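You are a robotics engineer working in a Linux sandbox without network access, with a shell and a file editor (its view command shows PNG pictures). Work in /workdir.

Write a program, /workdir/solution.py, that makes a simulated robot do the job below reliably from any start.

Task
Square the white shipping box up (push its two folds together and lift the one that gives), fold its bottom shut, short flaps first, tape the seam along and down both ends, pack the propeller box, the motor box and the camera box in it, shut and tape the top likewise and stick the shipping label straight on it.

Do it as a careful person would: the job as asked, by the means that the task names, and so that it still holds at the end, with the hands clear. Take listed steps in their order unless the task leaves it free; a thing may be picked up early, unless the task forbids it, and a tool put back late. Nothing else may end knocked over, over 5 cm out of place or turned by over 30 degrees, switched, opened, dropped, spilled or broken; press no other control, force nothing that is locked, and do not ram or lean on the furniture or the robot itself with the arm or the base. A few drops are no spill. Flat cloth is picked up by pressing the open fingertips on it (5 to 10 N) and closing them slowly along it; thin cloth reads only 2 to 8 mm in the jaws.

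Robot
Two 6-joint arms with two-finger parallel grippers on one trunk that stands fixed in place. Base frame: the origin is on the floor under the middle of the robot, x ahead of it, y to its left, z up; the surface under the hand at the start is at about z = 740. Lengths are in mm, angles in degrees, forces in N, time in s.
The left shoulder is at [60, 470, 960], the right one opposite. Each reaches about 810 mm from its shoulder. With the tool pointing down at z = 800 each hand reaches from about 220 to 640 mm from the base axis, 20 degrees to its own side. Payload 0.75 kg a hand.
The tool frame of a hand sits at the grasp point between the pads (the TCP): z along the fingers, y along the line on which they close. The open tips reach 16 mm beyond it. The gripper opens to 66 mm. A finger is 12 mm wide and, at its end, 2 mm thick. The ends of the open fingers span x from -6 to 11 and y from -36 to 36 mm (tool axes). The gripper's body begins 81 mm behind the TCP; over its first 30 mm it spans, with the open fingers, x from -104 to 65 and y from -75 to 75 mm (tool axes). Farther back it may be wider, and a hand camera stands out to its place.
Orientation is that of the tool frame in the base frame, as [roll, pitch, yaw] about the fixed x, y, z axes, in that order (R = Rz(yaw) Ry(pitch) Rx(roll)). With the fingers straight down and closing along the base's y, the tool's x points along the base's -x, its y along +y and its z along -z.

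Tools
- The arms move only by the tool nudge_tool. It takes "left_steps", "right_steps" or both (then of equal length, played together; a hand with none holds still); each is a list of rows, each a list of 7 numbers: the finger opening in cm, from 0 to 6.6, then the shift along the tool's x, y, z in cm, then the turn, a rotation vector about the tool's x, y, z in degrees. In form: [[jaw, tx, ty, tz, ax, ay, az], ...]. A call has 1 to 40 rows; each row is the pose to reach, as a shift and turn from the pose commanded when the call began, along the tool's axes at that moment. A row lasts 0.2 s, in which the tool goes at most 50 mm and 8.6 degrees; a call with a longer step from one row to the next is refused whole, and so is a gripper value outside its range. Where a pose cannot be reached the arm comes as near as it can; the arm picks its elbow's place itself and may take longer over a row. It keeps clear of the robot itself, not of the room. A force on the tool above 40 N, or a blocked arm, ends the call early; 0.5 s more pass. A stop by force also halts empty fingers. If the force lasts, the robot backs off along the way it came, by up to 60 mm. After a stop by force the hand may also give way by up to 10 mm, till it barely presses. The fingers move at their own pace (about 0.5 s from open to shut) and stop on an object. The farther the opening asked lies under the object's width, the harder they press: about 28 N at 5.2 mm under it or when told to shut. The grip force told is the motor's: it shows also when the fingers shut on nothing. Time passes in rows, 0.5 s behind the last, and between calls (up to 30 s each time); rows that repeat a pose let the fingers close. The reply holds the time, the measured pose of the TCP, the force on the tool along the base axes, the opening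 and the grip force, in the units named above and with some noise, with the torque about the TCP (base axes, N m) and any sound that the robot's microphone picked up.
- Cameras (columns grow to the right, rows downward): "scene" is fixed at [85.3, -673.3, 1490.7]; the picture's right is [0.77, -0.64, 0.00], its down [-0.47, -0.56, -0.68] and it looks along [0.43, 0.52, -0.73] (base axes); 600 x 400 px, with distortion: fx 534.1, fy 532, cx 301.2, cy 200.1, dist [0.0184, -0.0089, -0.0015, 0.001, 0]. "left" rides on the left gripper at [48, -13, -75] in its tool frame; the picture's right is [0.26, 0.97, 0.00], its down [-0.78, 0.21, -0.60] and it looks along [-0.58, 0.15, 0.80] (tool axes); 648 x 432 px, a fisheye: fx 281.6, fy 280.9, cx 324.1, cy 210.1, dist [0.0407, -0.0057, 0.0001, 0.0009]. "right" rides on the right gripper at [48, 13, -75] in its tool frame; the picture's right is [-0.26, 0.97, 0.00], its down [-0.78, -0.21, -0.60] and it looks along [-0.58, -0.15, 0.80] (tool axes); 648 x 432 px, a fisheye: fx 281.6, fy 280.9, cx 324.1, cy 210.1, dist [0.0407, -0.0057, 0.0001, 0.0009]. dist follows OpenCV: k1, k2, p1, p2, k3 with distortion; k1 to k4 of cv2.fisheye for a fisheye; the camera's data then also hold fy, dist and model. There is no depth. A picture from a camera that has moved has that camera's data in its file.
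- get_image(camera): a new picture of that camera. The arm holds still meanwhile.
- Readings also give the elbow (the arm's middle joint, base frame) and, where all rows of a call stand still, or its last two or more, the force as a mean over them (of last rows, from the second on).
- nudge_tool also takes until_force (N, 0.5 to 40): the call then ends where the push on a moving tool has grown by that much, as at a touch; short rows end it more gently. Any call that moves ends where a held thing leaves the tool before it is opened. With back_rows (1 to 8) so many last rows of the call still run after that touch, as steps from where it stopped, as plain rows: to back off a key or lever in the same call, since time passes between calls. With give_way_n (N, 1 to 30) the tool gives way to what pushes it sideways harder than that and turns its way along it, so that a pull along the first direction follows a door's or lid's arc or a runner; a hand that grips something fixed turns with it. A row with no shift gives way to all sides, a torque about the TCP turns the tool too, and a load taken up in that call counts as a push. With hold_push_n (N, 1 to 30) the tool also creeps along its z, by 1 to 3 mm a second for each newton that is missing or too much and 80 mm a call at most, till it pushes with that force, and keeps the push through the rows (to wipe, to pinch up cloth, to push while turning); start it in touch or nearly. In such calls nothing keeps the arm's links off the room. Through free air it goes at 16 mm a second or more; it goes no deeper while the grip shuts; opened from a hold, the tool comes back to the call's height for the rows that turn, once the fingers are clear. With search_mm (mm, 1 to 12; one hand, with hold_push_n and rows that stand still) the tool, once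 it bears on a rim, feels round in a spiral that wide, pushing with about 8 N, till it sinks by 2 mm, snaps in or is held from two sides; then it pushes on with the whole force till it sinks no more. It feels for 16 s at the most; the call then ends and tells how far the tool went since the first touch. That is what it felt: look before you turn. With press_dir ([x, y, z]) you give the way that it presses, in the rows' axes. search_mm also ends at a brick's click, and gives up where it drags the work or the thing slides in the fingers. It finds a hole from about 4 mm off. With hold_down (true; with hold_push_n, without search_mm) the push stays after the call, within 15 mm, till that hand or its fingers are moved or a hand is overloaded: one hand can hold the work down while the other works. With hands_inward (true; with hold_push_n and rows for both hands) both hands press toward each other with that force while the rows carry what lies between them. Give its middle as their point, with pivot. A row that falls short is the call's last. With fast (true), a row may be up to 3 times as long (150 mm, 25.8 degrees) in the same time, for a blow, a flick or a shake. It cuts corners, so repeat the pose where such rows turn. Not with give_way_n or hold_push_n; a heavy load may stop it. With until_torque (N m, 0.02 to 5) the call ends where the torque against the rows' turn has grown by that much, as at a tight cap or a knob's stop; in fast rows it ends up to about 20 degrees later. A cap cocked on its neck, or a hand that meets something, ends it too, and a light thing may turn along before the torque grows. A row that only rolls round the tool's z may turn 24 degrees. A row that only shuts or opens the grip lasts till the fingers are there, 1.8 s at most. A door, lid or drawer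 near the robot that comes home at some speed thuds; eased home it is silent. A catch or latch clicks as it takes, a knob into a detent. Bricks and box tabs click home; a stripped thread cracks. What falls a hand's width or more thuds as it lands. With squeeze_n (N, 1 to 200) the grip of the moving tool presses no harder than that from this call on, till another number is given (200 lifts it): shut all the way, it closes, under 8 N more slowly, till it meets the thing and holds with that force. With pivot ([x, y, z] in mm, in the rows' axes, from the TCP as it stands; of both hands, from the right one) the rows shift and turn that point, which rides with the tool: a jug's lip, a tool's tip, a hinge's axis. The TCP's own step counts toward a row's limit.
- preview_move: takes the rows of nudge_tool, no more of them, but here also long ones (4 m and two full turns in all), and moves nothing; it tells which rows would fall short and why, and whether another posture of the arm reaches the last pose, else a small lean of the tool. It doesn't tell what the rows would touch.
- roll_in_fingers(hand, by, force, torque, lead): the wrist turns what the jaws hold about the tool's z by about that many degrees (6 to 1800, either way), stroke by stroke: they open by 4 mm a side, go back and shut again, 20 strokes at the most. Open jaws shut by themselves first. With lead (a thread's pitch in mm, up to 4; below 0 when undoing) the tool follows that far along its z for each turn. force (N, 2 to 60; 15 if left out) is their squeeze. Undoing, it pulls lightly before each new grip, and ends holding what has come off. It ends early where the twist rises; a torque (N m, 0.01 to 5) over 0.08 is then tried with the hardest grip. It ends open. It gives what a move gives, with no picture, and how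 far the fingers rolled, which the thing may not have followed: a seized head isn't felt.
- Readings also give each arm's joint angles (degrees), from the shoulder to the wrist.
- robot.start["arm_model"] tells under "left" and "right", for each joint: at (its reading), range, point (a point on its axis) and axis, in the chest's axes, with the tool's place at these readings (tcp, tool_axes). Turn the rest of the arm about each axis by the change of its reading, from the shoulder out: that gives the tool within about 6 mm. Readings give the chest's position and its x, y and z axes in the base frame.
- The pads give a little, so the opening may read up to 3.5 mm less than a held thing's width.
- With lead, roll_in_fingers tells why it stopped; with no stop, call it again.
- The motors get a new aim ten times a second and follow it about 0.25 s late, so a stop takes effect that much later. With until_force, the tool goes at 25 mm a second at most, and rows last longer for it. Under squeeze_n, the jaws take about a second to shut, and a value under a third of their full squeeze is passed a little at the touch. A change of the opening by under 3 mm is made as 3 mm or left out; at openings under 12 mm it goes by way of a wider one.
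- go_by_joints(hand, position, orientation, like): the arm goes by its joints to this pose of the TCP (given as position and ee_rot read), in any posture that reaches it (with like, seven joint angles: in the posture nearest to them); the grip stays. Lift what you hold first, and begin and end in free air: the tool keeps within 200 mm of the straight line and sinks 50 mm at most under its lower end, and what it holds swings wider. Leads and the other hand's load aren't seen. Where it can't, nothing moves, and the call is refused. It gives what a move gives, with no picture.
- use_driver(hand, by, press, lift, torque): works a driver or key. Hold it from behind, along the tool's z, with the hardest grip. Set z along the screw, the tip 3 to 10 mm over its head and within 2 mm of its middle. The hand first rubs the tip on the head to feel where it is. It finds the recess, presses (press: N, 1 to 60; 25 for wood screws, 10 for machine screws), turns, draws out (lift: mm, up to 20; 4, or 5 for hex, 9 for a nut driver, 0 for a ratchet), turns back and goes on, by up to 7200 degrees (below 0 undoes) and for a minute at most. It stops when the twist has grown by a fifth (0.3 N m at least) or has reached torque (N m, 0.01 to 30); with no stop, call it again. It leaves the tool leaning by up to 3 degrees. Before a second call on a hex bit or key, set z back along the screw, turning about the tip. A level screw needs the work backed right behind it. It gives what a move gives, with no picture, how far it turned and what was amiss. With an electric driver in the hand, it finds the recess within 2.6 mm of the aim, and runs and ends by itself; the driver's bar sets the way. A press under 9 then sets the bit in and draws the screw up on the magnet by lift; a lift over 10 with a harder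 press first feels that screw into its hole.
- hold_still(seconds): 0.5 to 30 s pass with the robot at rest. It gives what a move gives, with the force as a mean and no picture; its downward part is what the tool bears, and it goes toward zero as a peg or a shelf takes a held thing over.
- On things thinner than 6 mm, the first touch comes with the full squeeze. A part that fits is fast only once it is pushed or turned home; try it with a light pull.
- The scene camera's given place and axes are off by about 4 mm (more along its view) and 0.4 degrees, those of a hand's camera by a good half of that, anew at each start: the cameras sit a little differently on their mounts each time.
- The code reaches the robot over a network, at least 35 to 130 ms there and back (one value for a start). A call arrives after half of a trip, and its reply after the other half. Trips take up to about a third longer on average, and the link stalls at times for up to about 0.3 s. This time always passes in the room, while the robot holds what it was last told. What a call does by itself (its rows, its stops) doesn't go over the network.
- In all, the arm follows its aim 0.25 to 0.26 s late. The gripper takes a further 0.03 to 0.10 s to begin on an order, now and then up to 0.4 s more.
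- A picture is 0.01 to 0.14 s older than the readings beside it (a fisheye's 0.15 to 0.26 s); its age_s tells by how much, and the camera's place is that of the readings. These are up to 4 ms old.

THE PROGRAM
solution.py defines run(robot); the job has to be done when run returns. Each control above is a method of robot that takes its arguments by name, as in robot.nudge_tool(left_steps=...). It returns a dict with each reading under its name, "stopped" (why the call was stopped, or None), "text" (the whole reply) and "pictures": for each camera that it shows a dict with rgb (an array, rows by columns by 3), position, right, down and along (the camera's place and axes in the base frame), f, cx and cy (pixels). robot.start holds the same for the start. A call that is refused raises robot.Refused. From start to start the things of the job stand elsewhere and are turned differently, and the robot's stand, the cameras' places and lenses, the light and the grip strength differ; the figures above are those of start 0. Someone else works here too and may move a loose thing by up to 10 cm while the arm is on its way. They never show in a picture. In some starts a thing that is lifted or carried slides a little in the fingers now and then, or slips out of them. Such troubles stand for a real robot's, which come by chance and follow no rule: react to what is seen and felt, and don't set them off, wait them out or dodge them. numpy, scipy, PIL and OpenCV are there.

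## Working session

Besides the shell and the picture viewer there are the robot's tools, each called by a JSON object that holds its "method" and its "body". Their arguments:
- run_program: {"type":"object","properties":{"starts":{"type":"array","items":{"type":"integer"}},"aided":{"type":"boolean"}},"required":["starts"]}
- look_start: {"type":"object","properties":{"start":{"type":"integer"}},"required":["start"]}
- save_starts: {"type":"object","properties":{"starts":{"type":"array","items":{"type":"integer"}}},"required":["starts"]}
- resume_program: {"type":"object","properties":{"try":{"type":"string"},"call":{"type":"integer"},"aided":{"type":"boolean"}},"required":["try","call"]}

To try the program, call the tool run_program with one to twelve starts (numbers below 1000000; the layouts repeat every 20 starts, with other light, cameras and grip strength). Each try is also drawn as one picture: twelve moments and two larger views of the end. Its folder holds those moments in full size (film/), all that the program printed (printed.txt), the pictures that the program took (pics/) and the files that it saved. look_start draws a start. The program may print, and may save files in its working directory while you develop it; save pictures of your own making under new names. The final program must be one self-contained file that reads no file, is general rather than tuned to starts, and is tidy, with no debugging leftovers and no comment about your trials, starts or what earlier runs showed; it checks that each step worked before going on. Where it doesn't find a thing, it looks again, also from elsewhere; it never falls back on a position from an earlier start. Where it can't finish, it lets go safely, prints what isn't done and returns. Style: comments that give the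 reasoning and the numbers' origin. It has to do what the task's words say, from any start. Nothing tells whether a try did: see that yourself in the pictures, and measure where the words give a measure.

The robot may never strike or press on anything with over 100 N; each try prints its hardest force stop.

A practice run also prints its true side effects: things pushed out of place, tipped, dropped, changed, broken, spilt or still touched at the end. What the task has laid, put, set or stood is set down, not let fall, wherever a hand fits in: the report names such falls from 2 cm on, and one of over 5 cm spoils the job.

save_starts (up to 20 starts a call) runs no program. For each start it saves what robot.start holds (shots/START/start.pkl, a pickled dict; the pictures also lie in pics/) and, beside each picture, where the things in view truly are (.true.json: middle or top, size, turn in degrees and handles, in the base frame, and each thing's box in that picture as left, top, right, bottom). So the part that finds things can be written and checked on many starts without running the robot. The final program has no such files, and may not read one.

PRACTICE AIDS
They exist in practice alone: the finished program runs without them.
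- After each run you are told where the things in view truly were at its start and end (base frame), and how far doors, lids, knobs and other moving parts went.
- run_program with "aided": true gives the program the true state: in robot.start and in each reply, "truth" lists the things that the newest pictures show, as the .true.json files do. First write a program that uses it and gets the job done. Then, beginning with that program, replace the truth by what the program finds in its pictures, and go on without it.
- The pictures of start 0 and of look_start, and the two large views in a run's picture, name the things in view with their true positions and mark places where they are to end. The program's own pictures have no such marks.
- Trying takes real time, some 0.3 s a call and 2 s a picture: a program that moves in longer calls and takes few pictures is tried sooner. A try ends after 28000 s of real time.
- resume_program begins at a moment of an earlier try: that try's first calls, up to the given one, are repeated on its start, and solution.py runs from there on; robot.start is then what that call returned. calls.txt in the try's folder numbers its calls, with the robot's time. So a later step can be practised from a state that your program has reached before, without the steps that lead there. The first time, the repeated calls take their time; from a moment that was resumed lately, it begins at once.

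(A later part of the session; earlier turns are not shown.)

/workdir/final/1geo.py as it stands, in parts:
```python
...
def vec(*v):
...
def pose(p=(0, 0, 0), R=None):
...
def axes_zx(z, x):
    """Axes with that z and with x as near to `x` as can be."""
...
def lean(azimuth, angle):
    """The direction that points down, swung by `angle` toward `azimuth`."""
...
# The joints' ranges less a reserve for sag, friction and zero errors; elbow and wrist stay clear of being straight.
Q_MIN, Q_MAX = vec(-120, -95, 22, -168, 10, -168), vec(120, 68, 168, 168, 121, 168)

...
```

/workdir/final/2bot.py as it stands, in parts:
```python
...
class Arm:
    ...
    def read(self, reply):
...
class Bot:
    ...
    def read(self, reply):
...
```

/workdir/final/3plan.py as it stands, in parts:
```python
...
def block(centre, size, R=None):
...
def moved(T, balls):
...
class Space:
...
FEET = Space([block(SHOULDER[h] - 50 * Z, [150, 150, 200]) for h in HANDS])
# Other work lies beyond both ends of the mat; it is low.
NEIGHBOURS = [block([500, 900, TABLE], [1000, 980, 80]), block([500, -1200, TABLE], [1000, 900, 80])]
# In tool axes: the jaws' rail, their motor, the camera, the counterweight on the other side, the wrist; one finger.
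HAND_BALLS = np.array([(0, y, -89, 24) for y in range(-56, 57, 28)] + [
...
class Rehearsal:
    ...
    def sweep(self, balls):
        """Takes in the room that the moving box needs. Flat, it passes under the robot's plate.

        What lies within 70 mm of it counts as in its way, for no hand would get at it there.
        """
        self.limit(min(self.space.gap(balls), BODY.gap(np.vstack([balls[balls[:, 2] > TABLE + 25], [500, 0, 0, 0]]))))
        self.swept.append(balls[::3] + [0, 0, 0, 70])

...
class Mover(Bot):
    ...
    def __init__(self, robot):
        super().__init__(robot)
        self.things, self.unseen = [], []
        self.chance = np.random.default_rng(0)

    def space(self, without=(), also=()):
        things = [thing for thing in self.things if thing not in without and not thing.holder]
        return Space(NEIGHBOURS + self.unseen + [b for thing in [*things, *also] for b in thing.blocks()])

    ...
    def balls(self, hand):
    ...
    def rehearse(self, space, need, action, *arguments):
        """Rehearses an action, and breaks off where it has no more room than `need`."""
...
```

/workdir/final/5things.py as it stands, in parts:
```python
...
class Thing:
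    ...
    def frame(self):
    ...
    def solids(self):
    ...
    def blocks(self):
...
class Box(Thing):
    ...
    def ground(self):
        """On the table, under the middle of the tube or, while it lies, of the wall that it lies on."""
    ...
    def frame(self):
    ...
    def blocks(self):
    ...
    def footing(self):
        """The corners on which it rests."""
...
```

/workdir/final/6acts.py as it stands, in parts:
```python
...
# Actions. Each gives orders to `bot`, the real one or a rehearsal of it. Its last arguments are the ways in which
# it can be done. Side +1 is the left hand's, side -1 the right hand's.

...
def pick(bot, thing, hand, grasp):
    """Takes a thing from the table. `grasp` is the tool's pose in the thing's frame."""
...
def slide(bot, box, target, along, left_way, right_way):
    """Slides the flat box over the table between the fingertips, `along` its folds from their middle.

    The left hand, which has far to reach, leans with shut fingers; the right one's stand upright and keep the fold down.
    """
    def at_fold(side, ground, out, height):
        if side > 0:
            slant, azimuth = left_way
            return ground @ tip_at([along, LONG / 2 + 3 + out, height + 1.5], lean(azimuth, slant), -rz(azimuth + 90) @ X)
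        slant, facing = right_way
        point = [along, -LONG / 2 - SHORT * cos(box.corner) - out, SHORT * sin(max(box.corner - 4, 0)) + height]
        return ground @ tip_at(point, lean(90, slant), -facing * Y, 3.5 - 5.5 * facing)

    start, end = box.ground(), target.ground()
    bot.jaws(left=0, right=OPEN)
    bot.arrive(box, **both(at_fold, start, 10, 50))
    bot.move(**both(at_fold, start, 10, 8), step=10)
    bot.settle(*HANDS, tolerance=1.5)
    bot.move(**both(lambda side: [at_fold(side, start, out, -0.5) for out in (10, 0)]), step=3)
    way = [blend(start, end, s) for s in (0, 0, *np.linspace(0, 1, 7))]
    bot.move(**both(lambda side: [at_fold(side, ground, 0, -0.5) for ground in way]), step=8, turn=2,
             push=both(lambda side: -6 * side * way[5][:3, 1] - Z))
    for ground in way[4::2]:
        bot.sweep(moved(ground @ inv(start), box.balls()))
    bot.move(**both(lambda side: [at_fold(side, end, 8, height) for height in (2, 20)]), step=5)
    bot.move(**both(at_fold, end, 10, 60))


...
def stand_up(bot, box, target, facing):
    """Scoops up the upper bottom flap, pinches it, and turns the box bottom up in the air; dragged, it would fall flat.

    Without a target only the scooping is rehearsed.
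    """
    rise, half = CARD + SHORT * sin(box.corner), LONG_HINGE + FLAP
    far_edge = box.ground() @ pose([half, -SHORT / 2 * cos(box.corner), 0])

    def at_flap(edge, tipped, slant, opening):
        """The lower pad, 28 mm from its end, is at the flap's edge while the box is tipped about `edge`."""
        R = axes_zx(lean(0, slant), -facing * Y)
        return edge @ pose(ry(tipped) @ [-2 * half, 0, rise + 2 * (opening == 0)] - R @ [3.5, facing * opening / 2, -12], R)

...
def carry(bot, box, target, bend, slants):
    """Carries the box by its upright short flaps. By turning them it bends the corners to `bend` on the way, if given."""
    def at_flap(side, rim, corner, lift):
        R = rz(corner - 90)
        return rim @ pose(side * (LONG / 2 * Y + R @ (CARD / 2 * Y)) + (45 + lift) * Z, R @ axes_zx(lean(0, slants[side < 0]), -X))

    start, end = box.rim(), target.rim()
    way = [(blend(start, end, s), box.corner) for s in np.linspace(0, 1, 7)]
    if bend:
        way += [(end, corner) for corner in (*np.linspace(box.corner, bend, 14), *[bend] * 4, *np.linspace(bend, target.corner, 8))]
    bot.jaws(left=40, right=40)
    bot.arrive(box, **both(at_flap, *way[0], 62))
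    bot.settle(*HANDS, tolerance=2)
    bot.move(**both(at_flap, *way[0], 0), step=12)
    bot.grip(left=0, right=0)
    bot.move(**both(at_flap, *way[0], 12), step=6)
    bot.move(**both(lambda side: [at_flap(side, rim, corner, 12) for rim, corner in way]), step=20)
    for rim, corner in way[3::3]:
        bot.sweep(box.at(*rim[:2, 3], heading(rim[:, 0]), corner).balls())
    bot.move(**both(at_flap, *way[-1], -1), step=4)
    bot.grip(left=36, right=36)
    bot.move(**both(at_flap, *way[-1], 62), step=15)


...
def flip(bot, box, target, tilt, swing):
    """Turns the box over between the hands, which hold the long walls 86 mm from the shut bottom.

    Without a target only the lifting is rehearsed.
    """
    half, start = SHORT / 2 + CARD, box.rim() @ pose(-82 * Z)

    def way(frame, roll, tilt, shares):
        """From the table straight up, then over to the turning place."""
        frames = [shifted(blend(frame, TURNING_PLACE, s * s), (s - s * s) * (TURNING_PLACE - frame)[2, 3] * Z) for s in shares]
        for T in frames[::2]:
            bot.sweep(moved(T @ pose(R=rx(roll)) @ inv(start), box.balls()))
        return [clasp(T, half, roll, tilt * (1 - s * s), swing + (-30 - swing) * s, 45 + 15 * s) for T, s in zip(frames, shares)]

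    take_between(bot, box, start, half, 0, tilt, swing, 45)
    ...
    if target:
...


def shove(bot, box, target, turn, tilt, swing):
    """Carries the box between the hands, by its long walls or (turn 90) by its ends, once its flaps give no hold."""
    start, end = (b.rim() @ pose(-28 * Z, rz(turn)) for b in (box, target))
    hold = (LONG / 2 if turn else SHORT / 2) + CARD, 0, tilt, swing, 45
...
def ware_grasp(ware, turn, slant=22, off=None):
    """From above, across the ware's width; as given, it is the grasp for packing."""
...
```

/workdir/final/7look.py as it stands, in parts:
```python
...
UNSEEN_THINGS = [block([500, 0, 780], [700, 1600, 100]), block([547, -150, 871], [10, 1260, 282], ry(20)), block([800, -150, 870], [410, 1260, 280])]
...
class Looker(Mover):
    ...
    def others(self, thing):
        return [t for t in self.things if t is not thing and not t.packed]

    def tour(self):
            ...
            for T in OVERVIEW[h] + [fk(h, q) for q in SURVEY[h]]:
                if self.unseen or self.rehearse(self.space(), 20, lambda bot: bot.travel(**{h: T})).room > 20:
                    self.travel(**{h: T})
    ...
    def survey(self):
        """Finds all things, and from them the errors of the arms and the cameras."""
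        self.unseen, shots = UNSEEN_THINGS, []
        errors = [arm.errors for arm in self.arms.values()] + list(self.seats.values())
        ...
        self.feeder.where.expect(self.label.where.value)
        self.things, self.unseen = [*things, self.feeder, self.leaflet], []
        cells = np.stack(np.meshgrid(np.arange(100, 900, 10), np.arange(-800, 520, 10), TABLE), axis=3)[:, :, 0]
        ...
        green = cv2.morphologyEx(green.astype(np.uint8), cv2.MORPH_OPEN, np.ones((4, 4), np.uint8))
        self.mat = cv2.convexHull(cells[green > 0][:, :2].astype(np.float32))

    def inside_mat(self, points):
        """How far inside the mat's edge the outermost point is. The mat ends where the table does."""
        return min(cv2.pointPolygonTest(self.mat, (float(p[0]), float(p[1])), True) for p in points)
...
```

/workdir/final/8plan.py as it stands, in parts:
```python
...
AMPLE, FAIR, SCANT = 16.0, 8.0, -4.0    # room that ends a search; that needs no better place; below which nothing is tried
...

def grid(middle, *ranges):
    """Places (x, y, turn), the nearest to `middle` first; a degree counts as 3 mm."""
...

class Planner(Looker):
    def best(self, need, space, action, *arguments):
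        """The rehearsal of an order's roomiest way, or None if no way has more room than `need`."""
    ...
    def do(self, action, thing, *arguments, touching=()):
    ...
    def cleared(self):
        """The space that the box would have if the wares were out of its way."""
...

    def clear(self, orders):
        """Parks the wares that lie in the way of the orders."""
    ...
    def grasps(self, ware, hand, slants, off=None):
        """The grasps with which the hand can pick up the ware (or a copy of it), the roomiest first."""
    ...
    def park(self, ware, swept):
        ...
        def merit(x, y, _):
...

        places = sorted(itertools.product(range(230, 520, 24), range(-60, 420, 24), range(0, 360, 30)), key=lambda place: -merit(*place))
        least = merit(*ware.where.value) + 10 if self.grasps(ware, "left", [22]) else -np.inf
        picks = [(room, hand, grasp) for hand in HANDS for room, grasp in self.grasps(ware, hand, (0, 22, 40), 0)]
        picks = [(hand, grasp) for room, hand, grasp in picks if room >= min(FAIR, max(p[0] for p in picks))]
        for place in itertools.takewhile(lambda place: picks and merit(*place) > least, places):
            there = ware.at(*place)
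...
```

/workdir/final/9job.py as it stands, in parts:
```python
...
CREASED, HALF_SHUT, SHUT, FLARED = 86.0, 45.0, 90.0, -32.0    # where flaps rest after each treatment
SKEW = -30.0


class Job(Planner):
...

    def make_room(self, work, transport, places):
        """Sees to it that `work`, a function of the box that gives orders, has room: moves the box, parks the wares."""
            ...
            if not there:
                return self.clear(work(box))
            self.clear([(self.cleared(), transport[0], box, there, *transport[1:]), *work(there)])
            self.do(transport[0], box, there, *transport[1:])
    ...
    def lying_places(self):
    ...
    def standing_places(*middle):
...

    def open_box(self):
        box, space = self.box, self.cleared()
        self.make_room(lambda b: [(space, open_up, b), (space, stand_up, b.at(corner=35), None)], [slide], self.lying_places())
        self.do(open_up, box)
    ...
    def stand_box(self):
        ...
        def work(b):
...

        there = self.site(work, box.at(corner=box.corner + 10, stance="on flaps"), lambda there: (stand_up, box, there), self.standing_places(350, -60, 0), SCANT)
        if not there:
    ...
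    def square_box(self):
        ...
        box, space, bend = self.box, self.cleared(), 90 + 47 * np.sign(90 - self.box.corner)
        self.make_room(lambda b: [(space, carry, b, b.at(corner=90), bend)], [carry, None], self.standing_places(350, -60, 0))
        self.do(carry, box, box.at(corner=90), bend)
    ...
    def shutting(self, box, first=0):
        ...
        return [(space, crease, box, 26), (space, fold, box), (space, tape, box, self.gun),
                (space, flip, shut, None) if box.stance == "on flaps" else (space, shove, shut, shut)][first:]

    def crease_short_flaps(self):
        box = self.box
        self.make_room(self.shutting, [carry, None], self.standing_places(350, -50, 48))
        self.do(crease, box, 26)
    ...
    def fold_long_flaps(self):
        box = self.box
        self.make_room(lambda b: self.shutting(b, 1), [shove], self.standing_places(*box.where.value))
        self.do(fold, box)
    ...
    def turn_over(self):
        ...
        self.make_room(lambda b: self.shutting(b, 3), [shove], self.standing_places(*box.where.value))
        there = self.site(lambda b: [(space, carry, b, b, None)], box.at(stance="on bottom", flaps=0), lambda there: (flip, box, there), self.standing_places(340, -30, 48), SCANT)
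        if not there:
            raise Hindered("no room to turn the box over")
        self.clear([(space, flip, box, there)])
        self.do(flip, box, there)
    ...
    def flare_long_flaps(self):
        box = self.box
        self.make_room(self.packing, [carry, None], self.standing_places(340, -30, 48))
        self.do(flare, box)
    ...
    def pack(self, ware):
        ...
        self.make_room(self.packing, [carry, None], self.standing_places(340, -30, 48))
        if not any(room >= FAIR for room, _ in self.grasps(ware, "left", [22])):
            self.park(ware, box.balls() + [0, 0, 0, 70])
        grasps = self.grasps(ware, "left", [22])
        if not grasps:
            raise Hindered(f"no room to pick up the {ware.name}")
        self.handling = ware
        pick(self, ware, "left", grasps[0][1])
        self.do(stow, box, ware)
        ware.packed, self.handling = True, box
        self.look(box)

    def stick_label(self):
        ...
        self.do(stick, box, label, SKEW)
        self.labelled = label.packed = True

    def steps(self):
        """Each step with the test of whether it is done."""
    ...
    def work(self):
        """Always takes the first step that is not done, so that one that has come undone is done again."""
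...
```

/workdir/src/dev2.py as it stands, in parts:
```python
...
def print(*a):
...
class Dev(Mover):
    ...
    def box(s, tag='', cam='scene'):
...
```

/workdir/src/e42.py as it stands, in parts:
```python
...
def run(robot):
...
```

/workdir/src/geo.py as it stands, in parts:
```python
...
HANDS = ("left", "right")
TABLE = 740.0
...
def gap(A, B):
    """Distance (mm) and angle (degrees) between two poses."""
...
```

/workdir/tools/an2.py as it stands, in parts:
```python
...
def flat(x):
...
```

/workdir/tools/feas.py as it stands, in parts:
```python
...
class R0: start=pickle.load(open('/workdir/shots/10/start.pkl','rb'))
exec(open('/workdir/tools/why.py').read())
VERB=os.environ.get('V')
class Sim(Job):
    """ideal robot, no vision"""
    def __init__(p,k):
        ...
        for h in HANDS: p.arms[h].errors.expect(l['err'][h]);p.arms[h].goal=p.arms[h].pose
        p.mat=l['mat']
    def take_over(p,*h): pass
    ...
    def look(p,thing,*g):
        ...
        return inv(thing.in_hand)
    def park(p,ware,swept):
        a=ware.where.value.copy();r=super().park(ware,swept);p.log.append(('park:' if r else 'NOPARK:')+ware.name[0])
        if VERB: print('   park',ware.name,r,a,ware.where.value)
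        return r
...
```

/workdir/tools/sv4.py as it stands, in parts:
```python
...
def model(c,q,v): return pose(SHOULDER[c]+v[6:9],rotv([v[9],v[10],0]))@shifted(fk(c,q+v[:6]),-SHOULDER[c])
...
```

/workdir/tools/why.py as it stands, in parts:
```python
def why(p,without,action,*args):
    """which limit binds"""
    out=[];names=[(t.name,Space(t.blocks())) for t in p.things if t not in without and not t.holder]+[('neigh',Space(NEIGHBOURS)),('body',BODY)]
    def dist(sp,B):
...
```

View /workdir/v/a.png

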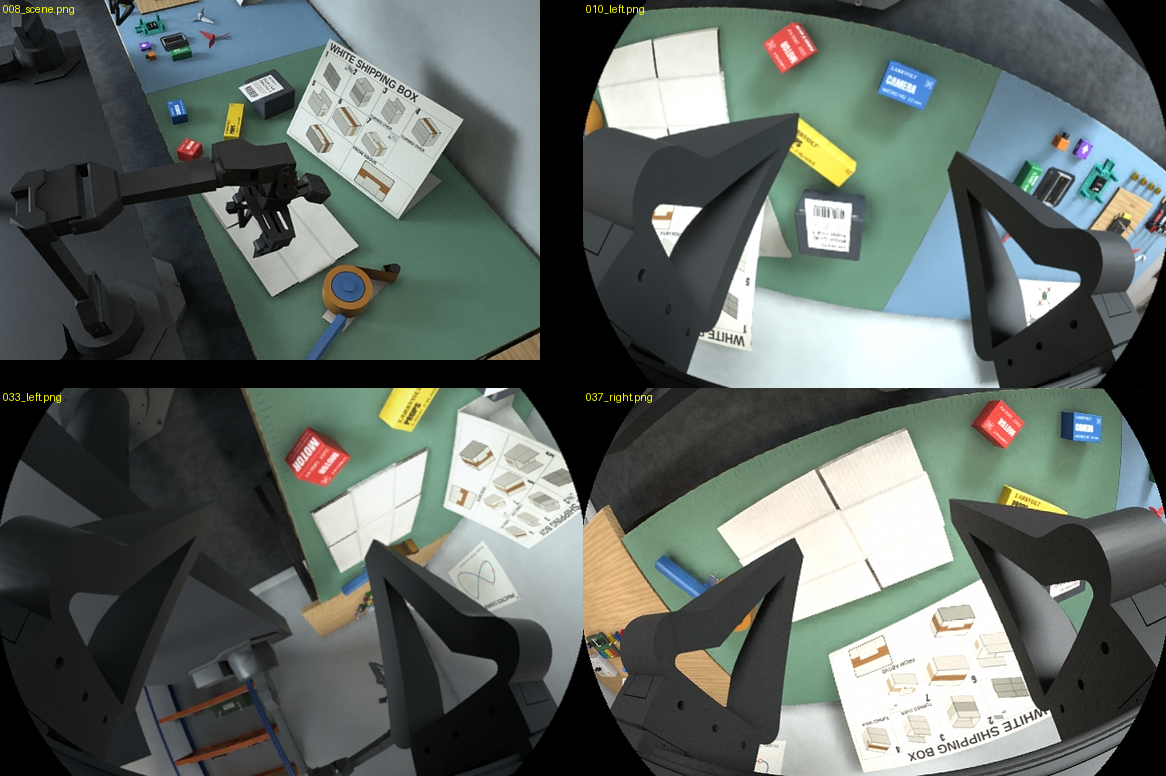

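```bash
cd /workdir; V=2 timeout 500 python3 tools/feas.py 30
```

```text
   park propeller box False [393.  53. -88.] [393.  53. -88.]
   park motor box True [300.   3. -86.] [278. 276.   0.]
   park propeller box False [393.  53. -88.] [393.  53. -88.]
   slide 14: 14 sweep propell @8 | 18 l propell #15 @8 | 19 sweep label f @8 /10 (-45, (24, -90), (0, 1)) [ 382. -182.   -0.    2.] [ 432. -140.   20.    2.]
   park propeller box False [393.  53. -88.] [393.  53. -88.]
   open_up -10: -10 l propell #6 @11 | 11 sweep propell @12 | 12 l q5=14 @10 /22 () [ 432. -140.   20.    2.]
While trying to open the flat box: no room to open up the shipping box.
30 14s NOPARK:p park:m NOPARK:p slide:14 NOPARK:p open_:-10
```

```bash
cd /workdir; cat > /tmp/f1.py <<'EOF'
__name__='x';exec(open('/workdir/tools/feas.py').read())
p=Sim(30);w=p.wares[0]
for h in HANDS: print(h,[round(r) for r,g in p.grasps(w,h,(0,22,40),0)])
print(why(p,[w],pick,w,'left',ware_grasp(w,0,0,0)));print(why(p,[w],pick,w,'left',ware_grasp(w,180,0,0)))
for pl in [(400,240,0),(380,230,90),(380,230,-60)]:
    t=w.at(*pl);print(pl,[round(r) for r,g in p.grasps(t,'left',[22])],p.space([w]).gap(moved(t.frame(),w.own_balls)),p.inside_mat(t.solids()[0][0]))
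    for a in (0,180): print(why(p,[w],put,w,'left',ware_grasp(w,a,0,0),t.frame()))
EOF
python3 /tmp/f1.py
```

```text
left [2, 1, 1, 1]
right [10, 2]
pick 1: 1 l label #16 @4 | 25 l label f #16 @4 | 27 l motor b #19 @4 /6
pick 1: 1 l label #20 @4 | 25 l label f #20 @4 | 25 l motor b #15 @4 /6
(400, 240, 0) [16, 16] 77.23358037476005 48.0
put 74: 104 l q5=45 @4 | 106 l table @4 | 148 l bodygap @1 /6
put 63: 63 l q6=147 @1 | 104 l bodygap @4 | 106 l table @4 /6
(380, 230, 90) [16, 16] 55.544578206853544 10.0
put 61: 100 l q5=43 @4 | 106 l table @4 | 122 l bodygap @4 /6
put 61: 100 l q5=43 @4 | 106 l table @4 | 122 l bodygap @4 /6
(380, 230, -60) [16, 16] 64.06769351097111 8.37823486328125
put 53: 100 l q5=43 @4 | 106 l table @4 | 129 l bodygap @4 /6
put 36: 36 l q6=-156 @4 | 106 l table @4 | 113 l bodygap @4 /6
```

```bash
cd /workdir; python3 - <<'EOF'
p='final/8plan.py'; s=open(p).read()
s=s.replace('''        places = sorted(itertools.product(range(230, 520, 24), range(-60, 420, 24), range(0, 360, 30)), key=lambda place: -merit(*place))
''','''        spots = [spot for spot in itertools.product(range(230, 520, 20), range(-60, 420, 20)) if self.inside_mat([spot]) > 25]
        places = sorted(((*spot, turn) for spot in spots for turn in range(0, 360, 45)), key=lambda place: -merit(*place))
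''')
s=s.replace('''        picks = [(room, hand, grasp) for hand in HANDS for room, grasp in self.grasps(ware, hand, (0, 22, 40), 0)]
        picks = [(hand, grasp) for room, hand, grasp in picks if room >= min(FAIR, max(p[0] for p in picks))]
''','''        picks = [(hand, grasp) for hand in HANDS for _, grasp in self.grasps(ware, hand, (0, 22, 40), 0)[:2]]
''')
open(p,'w').write(s)
EOF
V=2 timeout 500 python3 tools/feas.py 30
```

```text
   park propeller box True [393.  53. -88.] [310. 280.   0.]
   park motor box True [300.   3. -86.] [450. 260.  -0.]
   slide 19: 19 sweep label f @8 | 23 l label #10 @5 | 31 r tape gu #7 @5 /10 (-45, (24, -90), (0, 1)) [ 382. -182.   -0.    2.] [ 432. -140.   20.    2.]
   open_up 12: 12 l q5=14 @10 | 12 sweep label f @12 | 17 l label #4 @8 /22 () [ 432. -140.   20.    2.]
   park camera box True [284. 124. -41.] [330. 180.   0.]
   park camera box False [330. 180.   0.] [330. 180.   0.]
   stand_up 14: 14 sweep label f @14 | 17 r stretch @17 | 29 r q5=20 @8 /17 (1,) [ 432. -140.   20.   35.] [336. -70.   0.  45.]
   park camera box False [330. 180.   0.] [330. 180.   0.]
   carry 29: 29 l stretch @1 | 45 sweep label @10 | 60 mate @1 /13 ((0, 0),) [336. -70.   0.  45.] [336. -70.   0.  90.]
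   park camera box True [330. 180.   0.] [390. 180. 135.]
   park camera box False [390. 180. 135.] [390. 180. 135.]
   carry 29: 29 sweep body @7 | 30 l stretch @1 | 35 r stretch @10 /10 ((0, 0),) [336. -70.   0.  90.] [348. -55.  48.  90.]
   crease 26: 26 l stretch @11 | 44 mate @6 | 44 r stretch @1 /11 ((12, 12),) [348. -55.  48.  90.]
   fold 38: 38 mate @7 | 59 r q5=30 @7 | 89 l stretch @1 /10 ((35, 35),) [348. -55.  48.  90.]
   pick 17: 17 r bodygap @4 | 18 r body #9 @4 | 41 r q5=24 @5 /6 () [ 417. -566.   11.]
   tape 28: 28 mate @16 | 46 l q5=25 @17 | 47 r stretch @41 /43 (55, 25) [348. -55.  48.  90.]
   put 17: 17 r bodygap @4 | 18 r body #9 @3 | 41 r q5=24 @2 /6 () [ 417. -566.   11.]
   park camera box False [390. 180. 135.] [390. 180. 135.]
   flip 18: 18 r q5=16 @26 | 18 sweep label f @19 | 21 r bodygap @1 /28 (50, -15) [348. -55.  48.  90.] [348. -10.  60.  90.]
   park camera box False [390. 180. 135.] [390. 180. 135.]
   flare 18: 18 sweep label f @7 | 24 sweep label @7 | 26 sweep body @7 /10 ((12, 12),) [348. -10.  60.  90.]
   stow 39: 41 l q2=54 @6 | 43 l stretch @3 | 90 l table @6 /11 () [348. -10.  60.  90.]
   stow 12: 12 l propell #17 @6 | 23 l stretch @1 | 44 l q2=53 @6 /11 () [348. -10.  60.  90.]
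   park camera box True [390. 180. 135.] [270. 280.  -0.]
   stow 8: 8 l propell #13 @6 | 14 l motor b #23 @6 | 58 l stretch @1 /11 () [348. -10.  60.  90.]
   carry -8: -8 sweep camera  @7 | -8 sweep motor b @7 | -8 sweep propell @7 /10 ((0, 0),) [348. -10.  60.  90.] [360. -70.  48.  90.]
While trying to fold the top's short flaps: no room to carry the shipping box.
30 120s park:p park:m slide:19 . park:c NOPARK:c . NOPARK:c carry:29 park:c NOPARK:c carry:29 . . . . . NOPARK:c . NOPARK:c . . . park:c stow:8 carry:-8
```

```bash
cd /workdir; python3 - <<'EOF'
p='final/8plan.py'; s=open(p).read()
a=s.index('    def clear(self, orders):')
s=s[:a]+'''    def grasps(self, space, need, ware, hand="left", slants=(22,), off=None):
        """The grasps with which the hand has more room than `need` to pick up the ware, the roomiest first."""
        turns = range(0, 360, 90 if ware.size[0] == ware.width else 180)
        grasps = [ware_grasp(ware, turn, slant, off) for slant in slants for turn in turns]
        rooms = [min(self.rehearse(space, need, pick, ware, hand, grasp).room, AMPLE) for grasp in grasps]
        return [grasps[k] for k in np.argsort(np.negative(rooms), kind="stable") if rooms[k] > need]

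    def clear(self, orders, box):
        """Parks the wares that lie in the way of the orders, or that could not be picked up once the box is like `box`."""
        swept = np.vstack([balls for order in orders for balls in self.best(-np.inf, *order).swept])
        for _ in range(2 * len(self.wares)):
            if not any(self.park(ware, swept, box) for ware in self.wares if not ware.packed):
                return

    def park(self, ware, swept, box):
        """Moves the ware, if need be, to a place on the far left from which it can be packed. Tells whether it did."""
        now, then = self.space([ware]), self.space([ware, self.box], [box])
        low = swept[swept[:, 2] - swept[:, 3] < TABLE + 60]

        def merit(x, y, *_):
            clearance = (np.hypot(low[:, 0] - x, low[:, 1] - y) - low[:, 3]).min(initial=999) - ware.size[0] / 2
            return min(clearance, AMPLE) + 0.2 * y

        packable = self.grasps(then, 0, ware)
        if packable and Space(ware.blocks()).gap(swept) > FAIR:
            return False
        least = merit(*ware.where.value) + 10 if packable else -np.inf
        picks = [(hand, grasp) for hand in HANDS for grasp in self.grasps(now, SCANT, ware, hand, (0, 22, 40), 0)[:2]]
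        spots = [spot for spot in itertools.product(range(230, 520, 20), range(-60, 440, 20)) if self.inside_mat([spot]) > 20]
        for spot, turn in itertools.product(sorted(spots, key=lambda spot: -merit(*spot)), range(0, 360, 45)):
            if not picks or merit(*spot) < least:
                break
            there = ware.at(*spot, turn)
            if self.inside_mat(there.solids()[0][0]) < 0 or now.gap(moved(there.frame(), ware.own_balls)) < 26:
                continue
            for hand, grasp in picks:
                if self.rehearse(now, AMPLE, put, ware, hand, grasp, there.frame()).room > AMPLE and self.grasps(then, FAIR, there):
                    self.handling = ware
                    pick(self, ware, hand, grasp)
                    put(self, ware, hand, grasp, there.frame())
                    self.handling = self.box
                    return True
        return False
'''
open(p,'w').write(s)
p='final/3plan.py'; s=open(p).read()
s=s.replace('''        """Takes in the room that the moving box needs. Flat, it passes under the robot's plate.

        What lies within 70 mm of it counts as in its way, for no hand would get at it there.
        """''','''        """Takes in the room that the moving box needs. Flat, it passes under the robot's plate."""''').replace("self.swept.append(balls[::3] + [0, 0, 0, 70])","self.swept.append(balls + [0, 0, 0, 8])")
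s=s.replace('''# Other work lies beyond both ends of the mat; it is low.
NEIGHBOURS = [block([500, 900, TABLE], [1000, 980, 80]), block([500, -1200, TABLE], [1000, 900, 80])]
''','').replace("self.things, self.unseen = [], []","self.things, self.fixed = [], []").replace("NEIGHBOURS + self.unseen + ","self.fixed + ")
open(p,'w').write(s)
p='final/7look.py'; s=open(p).read()
s=s.replace("self.unseen, shots = UNSEEN_THINGS, []","self.fixed, shots = UNSEEN_THINGS, []").replace("if self.unseen or self","if not self.things or self")
s=s.replace("self.things, self.unseen = [*things, self.feeder, self.leaflet], []","self.things = [*things, self.feeder, self.leaflet]")
s=s.replace('''[:, :2].astype(np.float32))
''','''[:, :2].astype(np.float32))
        # Other work, all of it low, lies a hand's width beyond both ends of the mat.
        self.fixed = [block([500, y, TABLE], [1000, 1000, 80]) for y in (self.mat[:, 0, 1].min() - 570, self.mat[:, 0, 1].max() + 570)]
''').replace("return [t for t in self.things if t is not thing and not t.packed]","return [t for t in self.things if t is not thing]")
open(p,'w').write(s)
p='final/9job.py'; s=open(p).read()
s=s.replace("return self.clear(work(box))","return self.clear(work(box), box)").replace("*work(there)])","*work(there)], there)").replace("self.clear([(space, flip, box, there)])","self.clear([(space, flip, box, there)], there)")
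s=s.replace('''        if not any(room >= FAIR for room, _ in self.grasps(ware, "left", [22])):
            self.park(ware, box.balls() + [0, 0, 0, 70])
        grasps = self.grasps(ware, "left", [22])
''','''        grasps = self.grasps(self.space([ware]), SCANT, ware)
''').replace("grasps[0][1])","grasps[0])").replace('''        ware.packed, self.handling = True, box
''','''        ware.packed, self.handling = True, box
        self.things.remove(ware)
''').replace("self.labelled = label.packed = True","self.labelled = True\n        self.things.remove(label)")
open(p,'w').write(s)
p='tools/feas.py'; s=open(p).read()
s=s.replace("p.mat=l['mat']","p.mat=l['mat'];p.fixed=[block([500, y, TABLE], [1000, 1000, 80]) for y in (p.mat[:, 0, 1].min() - 570, p.mat[:, 0, 1].max() + 570)]")
s=s.replace('''    def park(p,ware,swept):
        a=ware.where.value.copy();r=super().park(ware,swept);p.log.append(('park:' if r else 'NOPARK:')+ware.name[0])
        if VERB: print('   park',ware.name,r,a,ware.where.value)''','''    def park(p,ware,swept,box):
        a=ware.where.value.copy();t=time.time();r=super().park(ware,swept,box)
        if r or time.time()-t>0.3:
            p.log.append(('park:' if r else 'NOPARK:')+ware.name[0])
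            if VERB: print('   park',ware.name,r,a,ware.where.value,'%.0fs'%(time.time()-t))''')
open(p,'w').write(s)
p='tools/why.py'; s=open(p).read()
s=s.replace("Space(NEIGHBOURS)","Space(p.fixed)");open(p,'w').write(s)
EOF
V=1 timeout 500 python3 tools/feas.py 30
```

```text
   park propeller box True [393.  53. -88.] [310. 280.   0.] 0s
   park motor box True [300.   3. -86.] [450. 280.  -0.] 0s
   open_up 12: 12 l q5=14 @10 | 12 sweep label f @12 | 17 l label #4 @8 /22 () [ 432. -140.   20.    2.]
   park camera box True [284. 124. -41.] [270. 200.   0.] 0s
   stand_up 14: 14 sweep label f @14 | 17 r stretch @17 | 29 r q5=20 @8 /17 (1,) [ 432. -140.   20.   35.] [336. -70.   0.  45.]
   park camera box True [270. 200.   0.] [390. 200.   0.] 0s
   tape 7: 7 r q5=12 @12 | 16 l q5=15 @17 | 25 r body #25 @34 /43 (55, 25) [360. -70.  48.  90.]
   peel 9: 9 l q4=165 @4 | 34 l shippin #6 @4 | 40 l table @4 /8 () [515.  82.  -0.]
30 369s park:p park:m slide:19 . park:c . carry:29 carry:29 . . . . . . . park:c . . . carry:34 . . . tape:7 . . .
```

```bash
cd /workdir; cat > /tmp/p.py <<'EOF'
__name__='x';exec(open('/workdir/tools/feas.py').read())
old=Sim.site
def site(p,work,model,transport,places,need):
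    t=time.time();r=old(p,work,model,transport,places,need);print('site',[o[1].__name__ for o in work(model)],need,r and r.where.value,'%.0fs'%(time.time()-t),flush=True);return r
Sim.site=site
p=Sim(30);p.work()
EOF
timeout 100 python3 /tmp/p.py; cat > /tmp/p2.py <<'EOF'
__name__='x';exec(open('/workdir/tools/feas.py').read())
p=Sim(30);import cProfile,pstats
b=p.box.at(350,-60,48,90,stance='on bottom');sp=p.cleared()
cProfile.run('for _ in range(20): p.best(100,sp,tape,b,p.gun);p.best(100,sp,crease,b,26);p.best(100,sp,shove,b,b);p.best(-100,sp,tape,b,p.gun)','/tmp/prof')
pstats.Stats('/tmp/prof').sort_stats('cumtime').print_stats(28)
EOF
python3 /tmp/p2.py | cut -c1-150 | tail -36
```

```text
site ['open_up', 'stand_up'] -3.2310149786208058 [ 432. -140.   20.    2.] 13s
site ['carry'] -4.0 [336. -70.   0.  45.] 0s
site ['crease', 'fold', 'tape', 'flip'] -4.0 [348. -55.  48.  90.] 0s
site ['carry'] -4.0 [348. -10.  60.  90.] 3s
         1099798 function calls (1098258 primitive calls) in 1.177 seconds

   Ordered by: cumulative time
   List reduced from 161 to 28 due to restriction <28>

   ncalls  tottime  percall  cumtime  percall filename:lineno(function)
        1    0.000    0.000    1.177    1.177 {built-in method builtins.exec}
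        1    0.000    0.000    1.177    1.177 <string>:1(<module>)
       80    0.001    0.000    1.176    0.015 /workdir/final/8plan.py:31(best)
      660    0.002    0.000    1.175    0.002 /workdir/final/3plan.py:169(rehearse)
      240    0.003    0.000    1.012    0.004 /workdir/final/6acts.py:224(tape)
     1500    0.010    0.000    0.870    0.001 /workdir/final/3plan.py:109(move)
     2660    0.030    0.000    0.819    0.000 /workdir/final/3plan.py:90(travel)
      160    0.004    0.000    0.583    0.004 /workdir/final/6acts.py:235(roll)
     2180    0.004    0.000    0.267    0.000 /workdir/final/3plan.py:59(true_balls)
     2440    0.037    0.000    0.243    0.000 /workdir/final/3plan.py:49(arm_balls)
     2780    0.008    0.000    0.227    0.000 /workdir/final/2bot.py:43(joints_at)
     1500    0.006    0.000    0.194    0.000 /workdir/final/2bot.py:65(subdivide)
     2780    0.074    0.000    0.168    0.000 /workdir/final/1geo.py:177(ik)
     1920    0.013    0.000    0.149    0.000 /workdir/final/1geo.py:115(blend)
      660    0.001    0.000    0.133    0.000 /workdir/final/3plan.py:106(arrive)
     6800    0.085    0.000    0.131    0.000 /workdir/final/3plan.py:31(gap)
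     1920    0.033    0.000    0.118    0.000 /workdir/final/1geo.py:79(logr)
     2440    0.030    0.000    0.108    0.000 /workdir/final/1geo.py:159(chain)
     2180    0.003    0.000    0.104    0.000 /workdir/final/3plan.py:67(body_gap)
      180    0.001    0.000    0.103    0.001 /workdir/final/6acts.py:171(crease)
    42566    0.093    0.000    0.093    0.000 {method 'reduce' of 'numpy.ufunc' objects}
     1540    0.036    0.000    0.090    0.000 /workdir/final/3plan.py:63(apart)
    16820    0.015    0.000    0.080    0.000 /workdir/final/1geo.py:69(rz)
     4960    0.015    0.000    0.061    0.000 /workdir/final/2bot.py:35(foot)
    12880    0.011    0.000    0.058    0.000 /workdir/final/1geo.py:64(ry)
      240    0.000    0.000    0.057    0.000 /workdir/final/6acts.py:328(shove)
    19760    0.020    0.000    0.055    0.000 /workdir/final/1geo.py:83(pose)
```

```bash
cd /workdir; python3 - <<'EOF'
p='final/8plan.py'; s=open(p).read()
a=s.index('def grid(');b=s.index('class Planner')
s=s[:a]+s[b:]
a=s.index('    def site(');b=s.index('    def grasps(')
s=s[:a]+'''    def room_for(self, work, box, need=-99):
        """The room of the orders that `work` gives for this box. A corner may stand out over the table's edge a little."""
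        support = self.inside_mat(box.footing()) + 40
        return min(support, self.room(need, work(box))) if support > need else need

    def site(self, work, model, around, transport, *details):
        """A copy of `model` at the place where `work` has most room and to which `transport` can bring the box.

        A coarse grid is searched from `around` outward, then the best place is improved by random steps.
        """
        space, box = self.cleared(), self.box
        start = self.best(SCANT, space, transport, box, None, *details)
        if not start:
            return None
        # Getting there need be no roomier than setting out.
        allowance = 2 + max(0, AMPLE - start.room)
        best, most, scale = model.at(*around), -60, vec(3, 3, 1)

        def places():
            grid = vec(*itertools.product(range(-6, 7), range(-5, 6), range(-3, 4))) * 9 * scale
            yield from around + grid[np.linalg.norm(grid / scale, axis=1).argsort()]
            for reach in np.geomspace(8, 1.5, 250):
                yield best.where.value[:3] + reach * scale * self.chance.normal(size=3)

        for place in places():
            there = model.at(*place)
            room = self.room_for(work, there, most + 0.5)
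            way = room > most + 0.5 and self.best(most + 0.5 - allowance, space, transport, box, there, *details)
            if way:
                best, most, passable = there, min(room, way.room + allowance), way.room > SCANT
                if most >= AMPLE:
                    break
        return best if most > SCANT and passable else None

'''+s[b:]
open(p,'w').write(s)
p='final/1geo.py'; s=open(p).read()
s=s.replace("22, -168, 10, -168","22, -168, 8, -168");open(p,'w').write(s)
p='final/6acts.py'; s=open(p).read()
s=s.replace("start, end = box.ground(), target.ground()","start, end = box.ground(), (target or box).ground()").replace("start, end = box.rim(), target.rim()","start, end = box.rim(), (target or box).rim()").replace("for b in (box, target))","for b in (box, target or box))")
s=s.replace("it can be done. Side +1","it can be done. Without a target, one that moves the box is rehearsed no farther than its setting out.\n# Side +1")
s=s.replace('''it would fall flat.

    Without a target only the scooping is rehearsed.
    """''','''it would fall flat."""''').replace('''from the shut bottom.

    Without a target only the lifting is rehearsed.
    """''','''from the shut bottom."""''')
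open(p,'w').write(s)
p='final/9job.py'; s=open(p).read()
a=s.index('    def make_room(');b=s.index('    def open_box(')
s=s[:a]+'''    def make_room(self, work, around, transport, *details):
        """Sees to it that `work`, a function of the box that gives orders, has room: moves the box, parks the wares."""
        box = self.box
        for _ in range(3):
            room = self.room_for(work, box)
            there = room < FAIR and self.site(work, box, around, transport, *details)
            if not there or self.room_for(work, there) < room + 3:
                break
            self.clear([(self.cleared(), transport, box, there, *details), *work(there)], there)
            self.do(transport, box, there, *details)
            self.look(box, there, box.at())
        self.clear(work(box), box)

'''+s[b:]
s=s.replace("[slide], self.lying_places())","box.where.value[:3], slide)").replace("[carry, None], self.standing_places(350, -60, 0))","SQUARING_PLACE, carry, None)")
s=s.replace("[carry, None], self.standing_places(350, -50, 48))","WORK_PLACE, carry, None)").replace("[carry, None], self.standing_places(340, -30, 48))","WORK_PLACE, carry, None)")
s=s.replace("[shove], self.standing_places(*box.where.value))","box.where.value[:3], shove)")
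s=s.replace("lambda there: (stand_up, box, there), self.standing_places(350, -60, 0), SCANT)","SQUARING_PLACE, stand_up)").replace("lambda there: (flip, box, there), self.standing_places(340, -30, 48), SCANT)","WORK_PLACE, flip)")
s=s.replace("(space, shove, shut, shut)","(space, shove, shut, None)").replace("(space, carry, b, b, None)","(space, carry, b, None, None)")
s=s.replace("SKEW = -30.0\n","SKEW = -30.0\nSQUARING_PLACE, WORK_PLACE = vec(360, -60, 10), vec(360, -45, 48)\n")
open(p,'w').write(s)
EOF
(timeout 560 python3 tools/feas.py 20 21 22 23 24 25 26 27 28 29 > /tmp/o1.txt &  timeout 560 python3 tools/feas.py 30 31 32 33 34 35 36 37 38 39 > /tmp/o2.txt; wait); cat /tmp/o1.txt /tmp/o2.txt
```

```text
While trying to open the flat box: no room to slide the shipping box.
20 7s park:p slide:-9
While trying to tape the bottom: no room to pick the tape gun.
21 12s park:p park:m slide:5 open_:8 slide:17 . carry:25 carry:21 . . pick:-22
While trying to open the flat box: no room to open up the shipping box.
22 6s park:p park:m open_:-7
While trying to open the flat box: no room to open up the shipping box.
23 6s park:p park:m park:c open_:-11
24 60s park:m park:p park:p slide:17 . . carry:19 carry:12 . . pick:-2 . put:-3 . park:c carry:18 . . . . carry:15 . . pick:-2 . put:-3 shove:10 . .
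While trying to tape the bottom: no room to pick the tape gun.
25 21s park:m park:c slide:9 . slide:11 . carry:25 carry:26 . . pick:-10
While trying to tape the bottom: no room to pick the tape gun.
26 7s park:p park:m park:c slide:21 . . carry:20 carry:21 . . pick:-32
While trying to open the flat box: no room to open up the shipping box.
27 1s slide:15 open_:-9
While trying to open the flat box: no room to open up the shipping box.
28 5s open_:-86
29 43s park:p park:m slide:24 . . carry:25 carry:21 . . . . . . park:m carry:33 . . . . carry:20 . . . . . . .
30 126s park:p park:m slide:25 . . carry:25 park:c carry:21 . . . . . . carry:28 . . . . carry:33 . . . . . . .
While trying to tape the bottom: no room to pick the tape gun.
31 8s park:p slide:30 . . carry:19 carry:18 . . pick:-23
32 51s park:p park:m park:c slide:25 . . carry:25 carry:21 . . pick:-0 . put:-0 . carry:33 . . . . carry:45 . . pick:-0 . put:-0 peel:1 .
33 33s park:p park:m slide:27 . . carry:19 carry:27 . . . . . . park:c carry:33 . . . . carry:49 . . . . . . .
While trying to tape the bottom: no room to pick the tape gun.
34 8s park:p slide:25 . . carry:19 park:m carry:28 . . pick:-14
35 145s park:p slide:16 . . carry:25 carry:21 . . pick:6 . put:6 . carry:33 . . . . carry:15 . . pick:6 . put:6 . .
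While trying to tape the bottom: no room to pick the tape gun.
36 10s park:m park:c slide:12 . . carry:25 carry:21 . . pick:-39
While trying to open the flat box: no room to slide the shipping box.
37 3s park:m slide:-9
While trying to open the flat box: no room to open up the shipping box.
38 4s park:p open_:-40
While trying to bend the long top flaps out: no room to carry the shipping box.
39 49s park:m park:p park:p slide:14 . . carry:16 park:c carry:11 creas:-1 shove:19 . . . . . NOPARK:c carry:-10
```

```bash
cd /workdir; cat > /tmp/f1.py <<'EOF'
__name__='x';exec(open('/workdir/tools/feas.py').read())
for k in L:
    p=Sim(k);w=[p.gun,p.box];out=[]
    for tau in (35,25,15,0):
        g=pose([-44,-17,4],axes_zx(lean(0,tau),X));out.append(why(p,w,pick,p.gun,'right',g).split('|')[0][5:])
    print(k,p.gun.where.value,*out,sep=' ; ')
EOF
python3 /tmp/f1.py; for k in 20 22 23 27 28 37 38; do V=1 timeout 100 python3 tools/feas.py $k; done
```

```text
20 ; [ 429. -530.    6.] ; 25: 25 r q5=16 @2  ; 7: 7 r q5=10 @4  ; 23: 23 r q5=16 @4  ; 10: 10 r q6=165 @4 
21 ; [ 385. -485.   14.] ; -22: -22 r bodygap @4  ; -8: -8 r bodygap @4  ; 4: 4 r q5=9 @4  ; 33: 33 r q6=157 @4 
22 ; [ 347. -553.   17.] ; -44: -44 r body #9 @4  ; -19: -19 r body #9 @4  ; 4: 4 r body #9 @4  ; 24: 24 r body #27 @5 
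23 ; [ 435. -496.    3.] ; 5: 5 r q5=10 @2  ; -3: -3 r q5=7 @4  ; 16: 16 r q6=163 @6  ; -3: -3 r q6=169 @4 
24 ; [ 561. -544.   -3.] ; -2: -2 r q5=7 @5  ; 18: 18 r q5=14 @4  ; 3: 3 r q6=167 @6  ; -7: -7 r q6=170 @4 
25 ; [ 395. -417.   -7.] ; -10: -10 r body #10 @4  ; 0: 0 r body #10 @4  ; 16: 16 r q5=13 @4  ; 6: 6 r q6=-166 @4 
26 ; [ 369. -563.   11.] ; -32: -32 r bodygap @4  ; -17: -17 r body #9 @4  ; 9: 9 r bodygap @4  ; 41: 41 r bodygap @5 
27 ; [ 556. -577.   -3.] ; 7: 7 r q5=10 @4  ; 23: 23 r q5=16 @4  ; 12: 12 r q6=164 @6  ; -3: -3 r q6=169 @4 
28 ; [ 416. -507.   23.] ; 28: 28 r body #9 @4  ; 32: 32 r q5=19 @4  ; 36: 36 r q5=20 @4  ; 79: 79 r q6=142 @4 
29 ; [ 437. -505.   13.] ; 39: 39 r bodygap @4  ; 23: 23 r q5=16 @4  ; 38: 38 r q5=21 @4  ; 32: 32 r q6=157 @6 
30 ; [ 417. -566.   11.] ; 17: 17 r bodygap @4  ; 24: 24 r q5=16 @4  ; 30: 30 r q5=18 @4  ; 67: 67 r q6=146 @6 
31 ; [ 552. -450.    3.] ; -23: -23 r q5=0 @5  ; -13: -13 r q6=172 @6  ; -20: -20 r q6=175 @6  ; -24: -24 r q6=176 @4 
32 ; [ 408. -559.    3.] ; -0: -0 r bodygap @4  ; 8: 8 r q5=11 @4  ; 17: 17 r q5=14 @4  ; 36: 36 r q6=156 @4 
33 ; [ 473. -564.   11.] ; 45: 45 r q5=23 @5  ; 33: 33 r q5=19 @4  ; 54: 54 r q5=26 @4  ; 47: 47 r q6=152 @4 
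34 ; [ 486. -510.   -3.] ; -14: -5 r q5=6 @2  ; -9: -9 r q6=171 @6  ; -23: -23 r q6=176 @6  ; -30: -30 r q6=178 @4 
35 ; [ 489. -484.    7.] ; 6: 6 r q5=10 @3  ; -1: -1 r q5=8 @4  ; 22: 22 r q6=161 @6  ; 2: 2 r q6=167 @4 
36 ; [ 369. -597.    6.] ; -39: -39 r bodygap @4  ; -18: -18 r body #9 @4  ; 8: 8 r body #9 @4  ; 38: 38 r bodygap @5 
37 ; [ 454. -498.   11.] ; 20: 20 r q5=15 @3  ; 4: 4 r q5=9 @4  ; 26: 26 r q5=17 @4  ; 18: 18 r q6=162 @4 
38 ; [ 434. -587.    1.] ; 33: 33 r q5=19 @3  ; 16: 16 r q5=13 @4  ; 35: 35 r q5=20 @4  ; 26: 26 r q6=159 @4 
39 ; [ 527. -585.   29.] ; 59: 59 r table @4  ; 75: 75 r q5=33 @4  ; 84: 89 r q5=38 @4  ; 84: 93 r q2=37 @4 
   park propeller box True [373.  53.  86.] [270. 280.   0.] 0s
   slide -9: -9 sweep camera  @6 | -6 l label #4 @2 | -4 l label f #10 @4 /8 (-45, (36, -90), (0, 1)) [ 443. -164.   -8.    2.] [371. -90.   8.   2.]
While trying to open the flat box: no room to slide the shipping box.
20 7s park:p slide:-9
   park propeller box True [375.  84. -83.] [470. 340. 180.] 1s
   park motor box True [252.  98. -87.] [270. 340.   0.] 0s
   open_up -7: -7 sweep body @12 | 18 r tape gu #7 @2 | 20 l table @12 /22 () [ 321. -124.   -4.    2.]
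While trying to open the flat box: no room to open up the shipping box.
22 7s park:p park:m open_:-7
   park propeller box True [361.  82. -74.] [410. 340.   0.] 0s
   park motor box True [231. 116. -82.] [370. 260.  -0.] 0s
   park camera box True [258. 277. -62.] [250. 320.   0.] 0s
   open_up -11: -11 sweep body @12 | 8 r tape gu #6 @3 | 18 sweep label f @12 /22 () [ 303. -138.    4.    3.]
While trying to open the flat box: no room to open up the shipping box.
23 6s park:p park:m park:c open_:-11
   slide 15: 15 l motor b #4 @4 | 29 l label #10 @3 | 44 sweep camera  @5 /7 (-85, (24, -90), (0, 1)) [ 454. -160.   -4.    2.] [ 427. -160.    5.    2.]
   open_up -9: -9 l camera  #16 @12 | 14 l motor b #0 @12 | 19 l q2=62 @3 /22 () [ 427. -160.    5.    2.]
While trying to open the flat box: no room to open up the shipping box.
27 1s slide:15 open_:-9
   open_up -86: -86 l stretch @3 | -52 l q2=85 @11 | -0 l label #7 @22 /22 () [ 492. -123.  -32.    2.]
While trying to open the flat box: no room to open up the shipping box.
28 6s open_:-86
   park motor box True [343.  86. -83.] [310. 320.  -0.] 0s
   slide -9: -9 sweep propell @6 | -6 l label #10 @4 | -4 l label f #10 @3 /8 (0, (36, -90), (0, 1)) [ 423. -124.   -4.    2.] [411. -53.  20.   2.]
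While trying to open the flat box: no room to slide the shipping box.
37 4s park:m slide:-9
   park propeller box True [340. -42.  22.] [270. 280.  -0.] 0s
   open_up -40: -40 sweep body @12 | -35 l q2=80 @6 | -16 r body #4 @3 /22 () [ 329. -226.  -17.    2.]
While trying to open the flat box: no room to open up the shipping box.
38 4s park:p open_:-40
```

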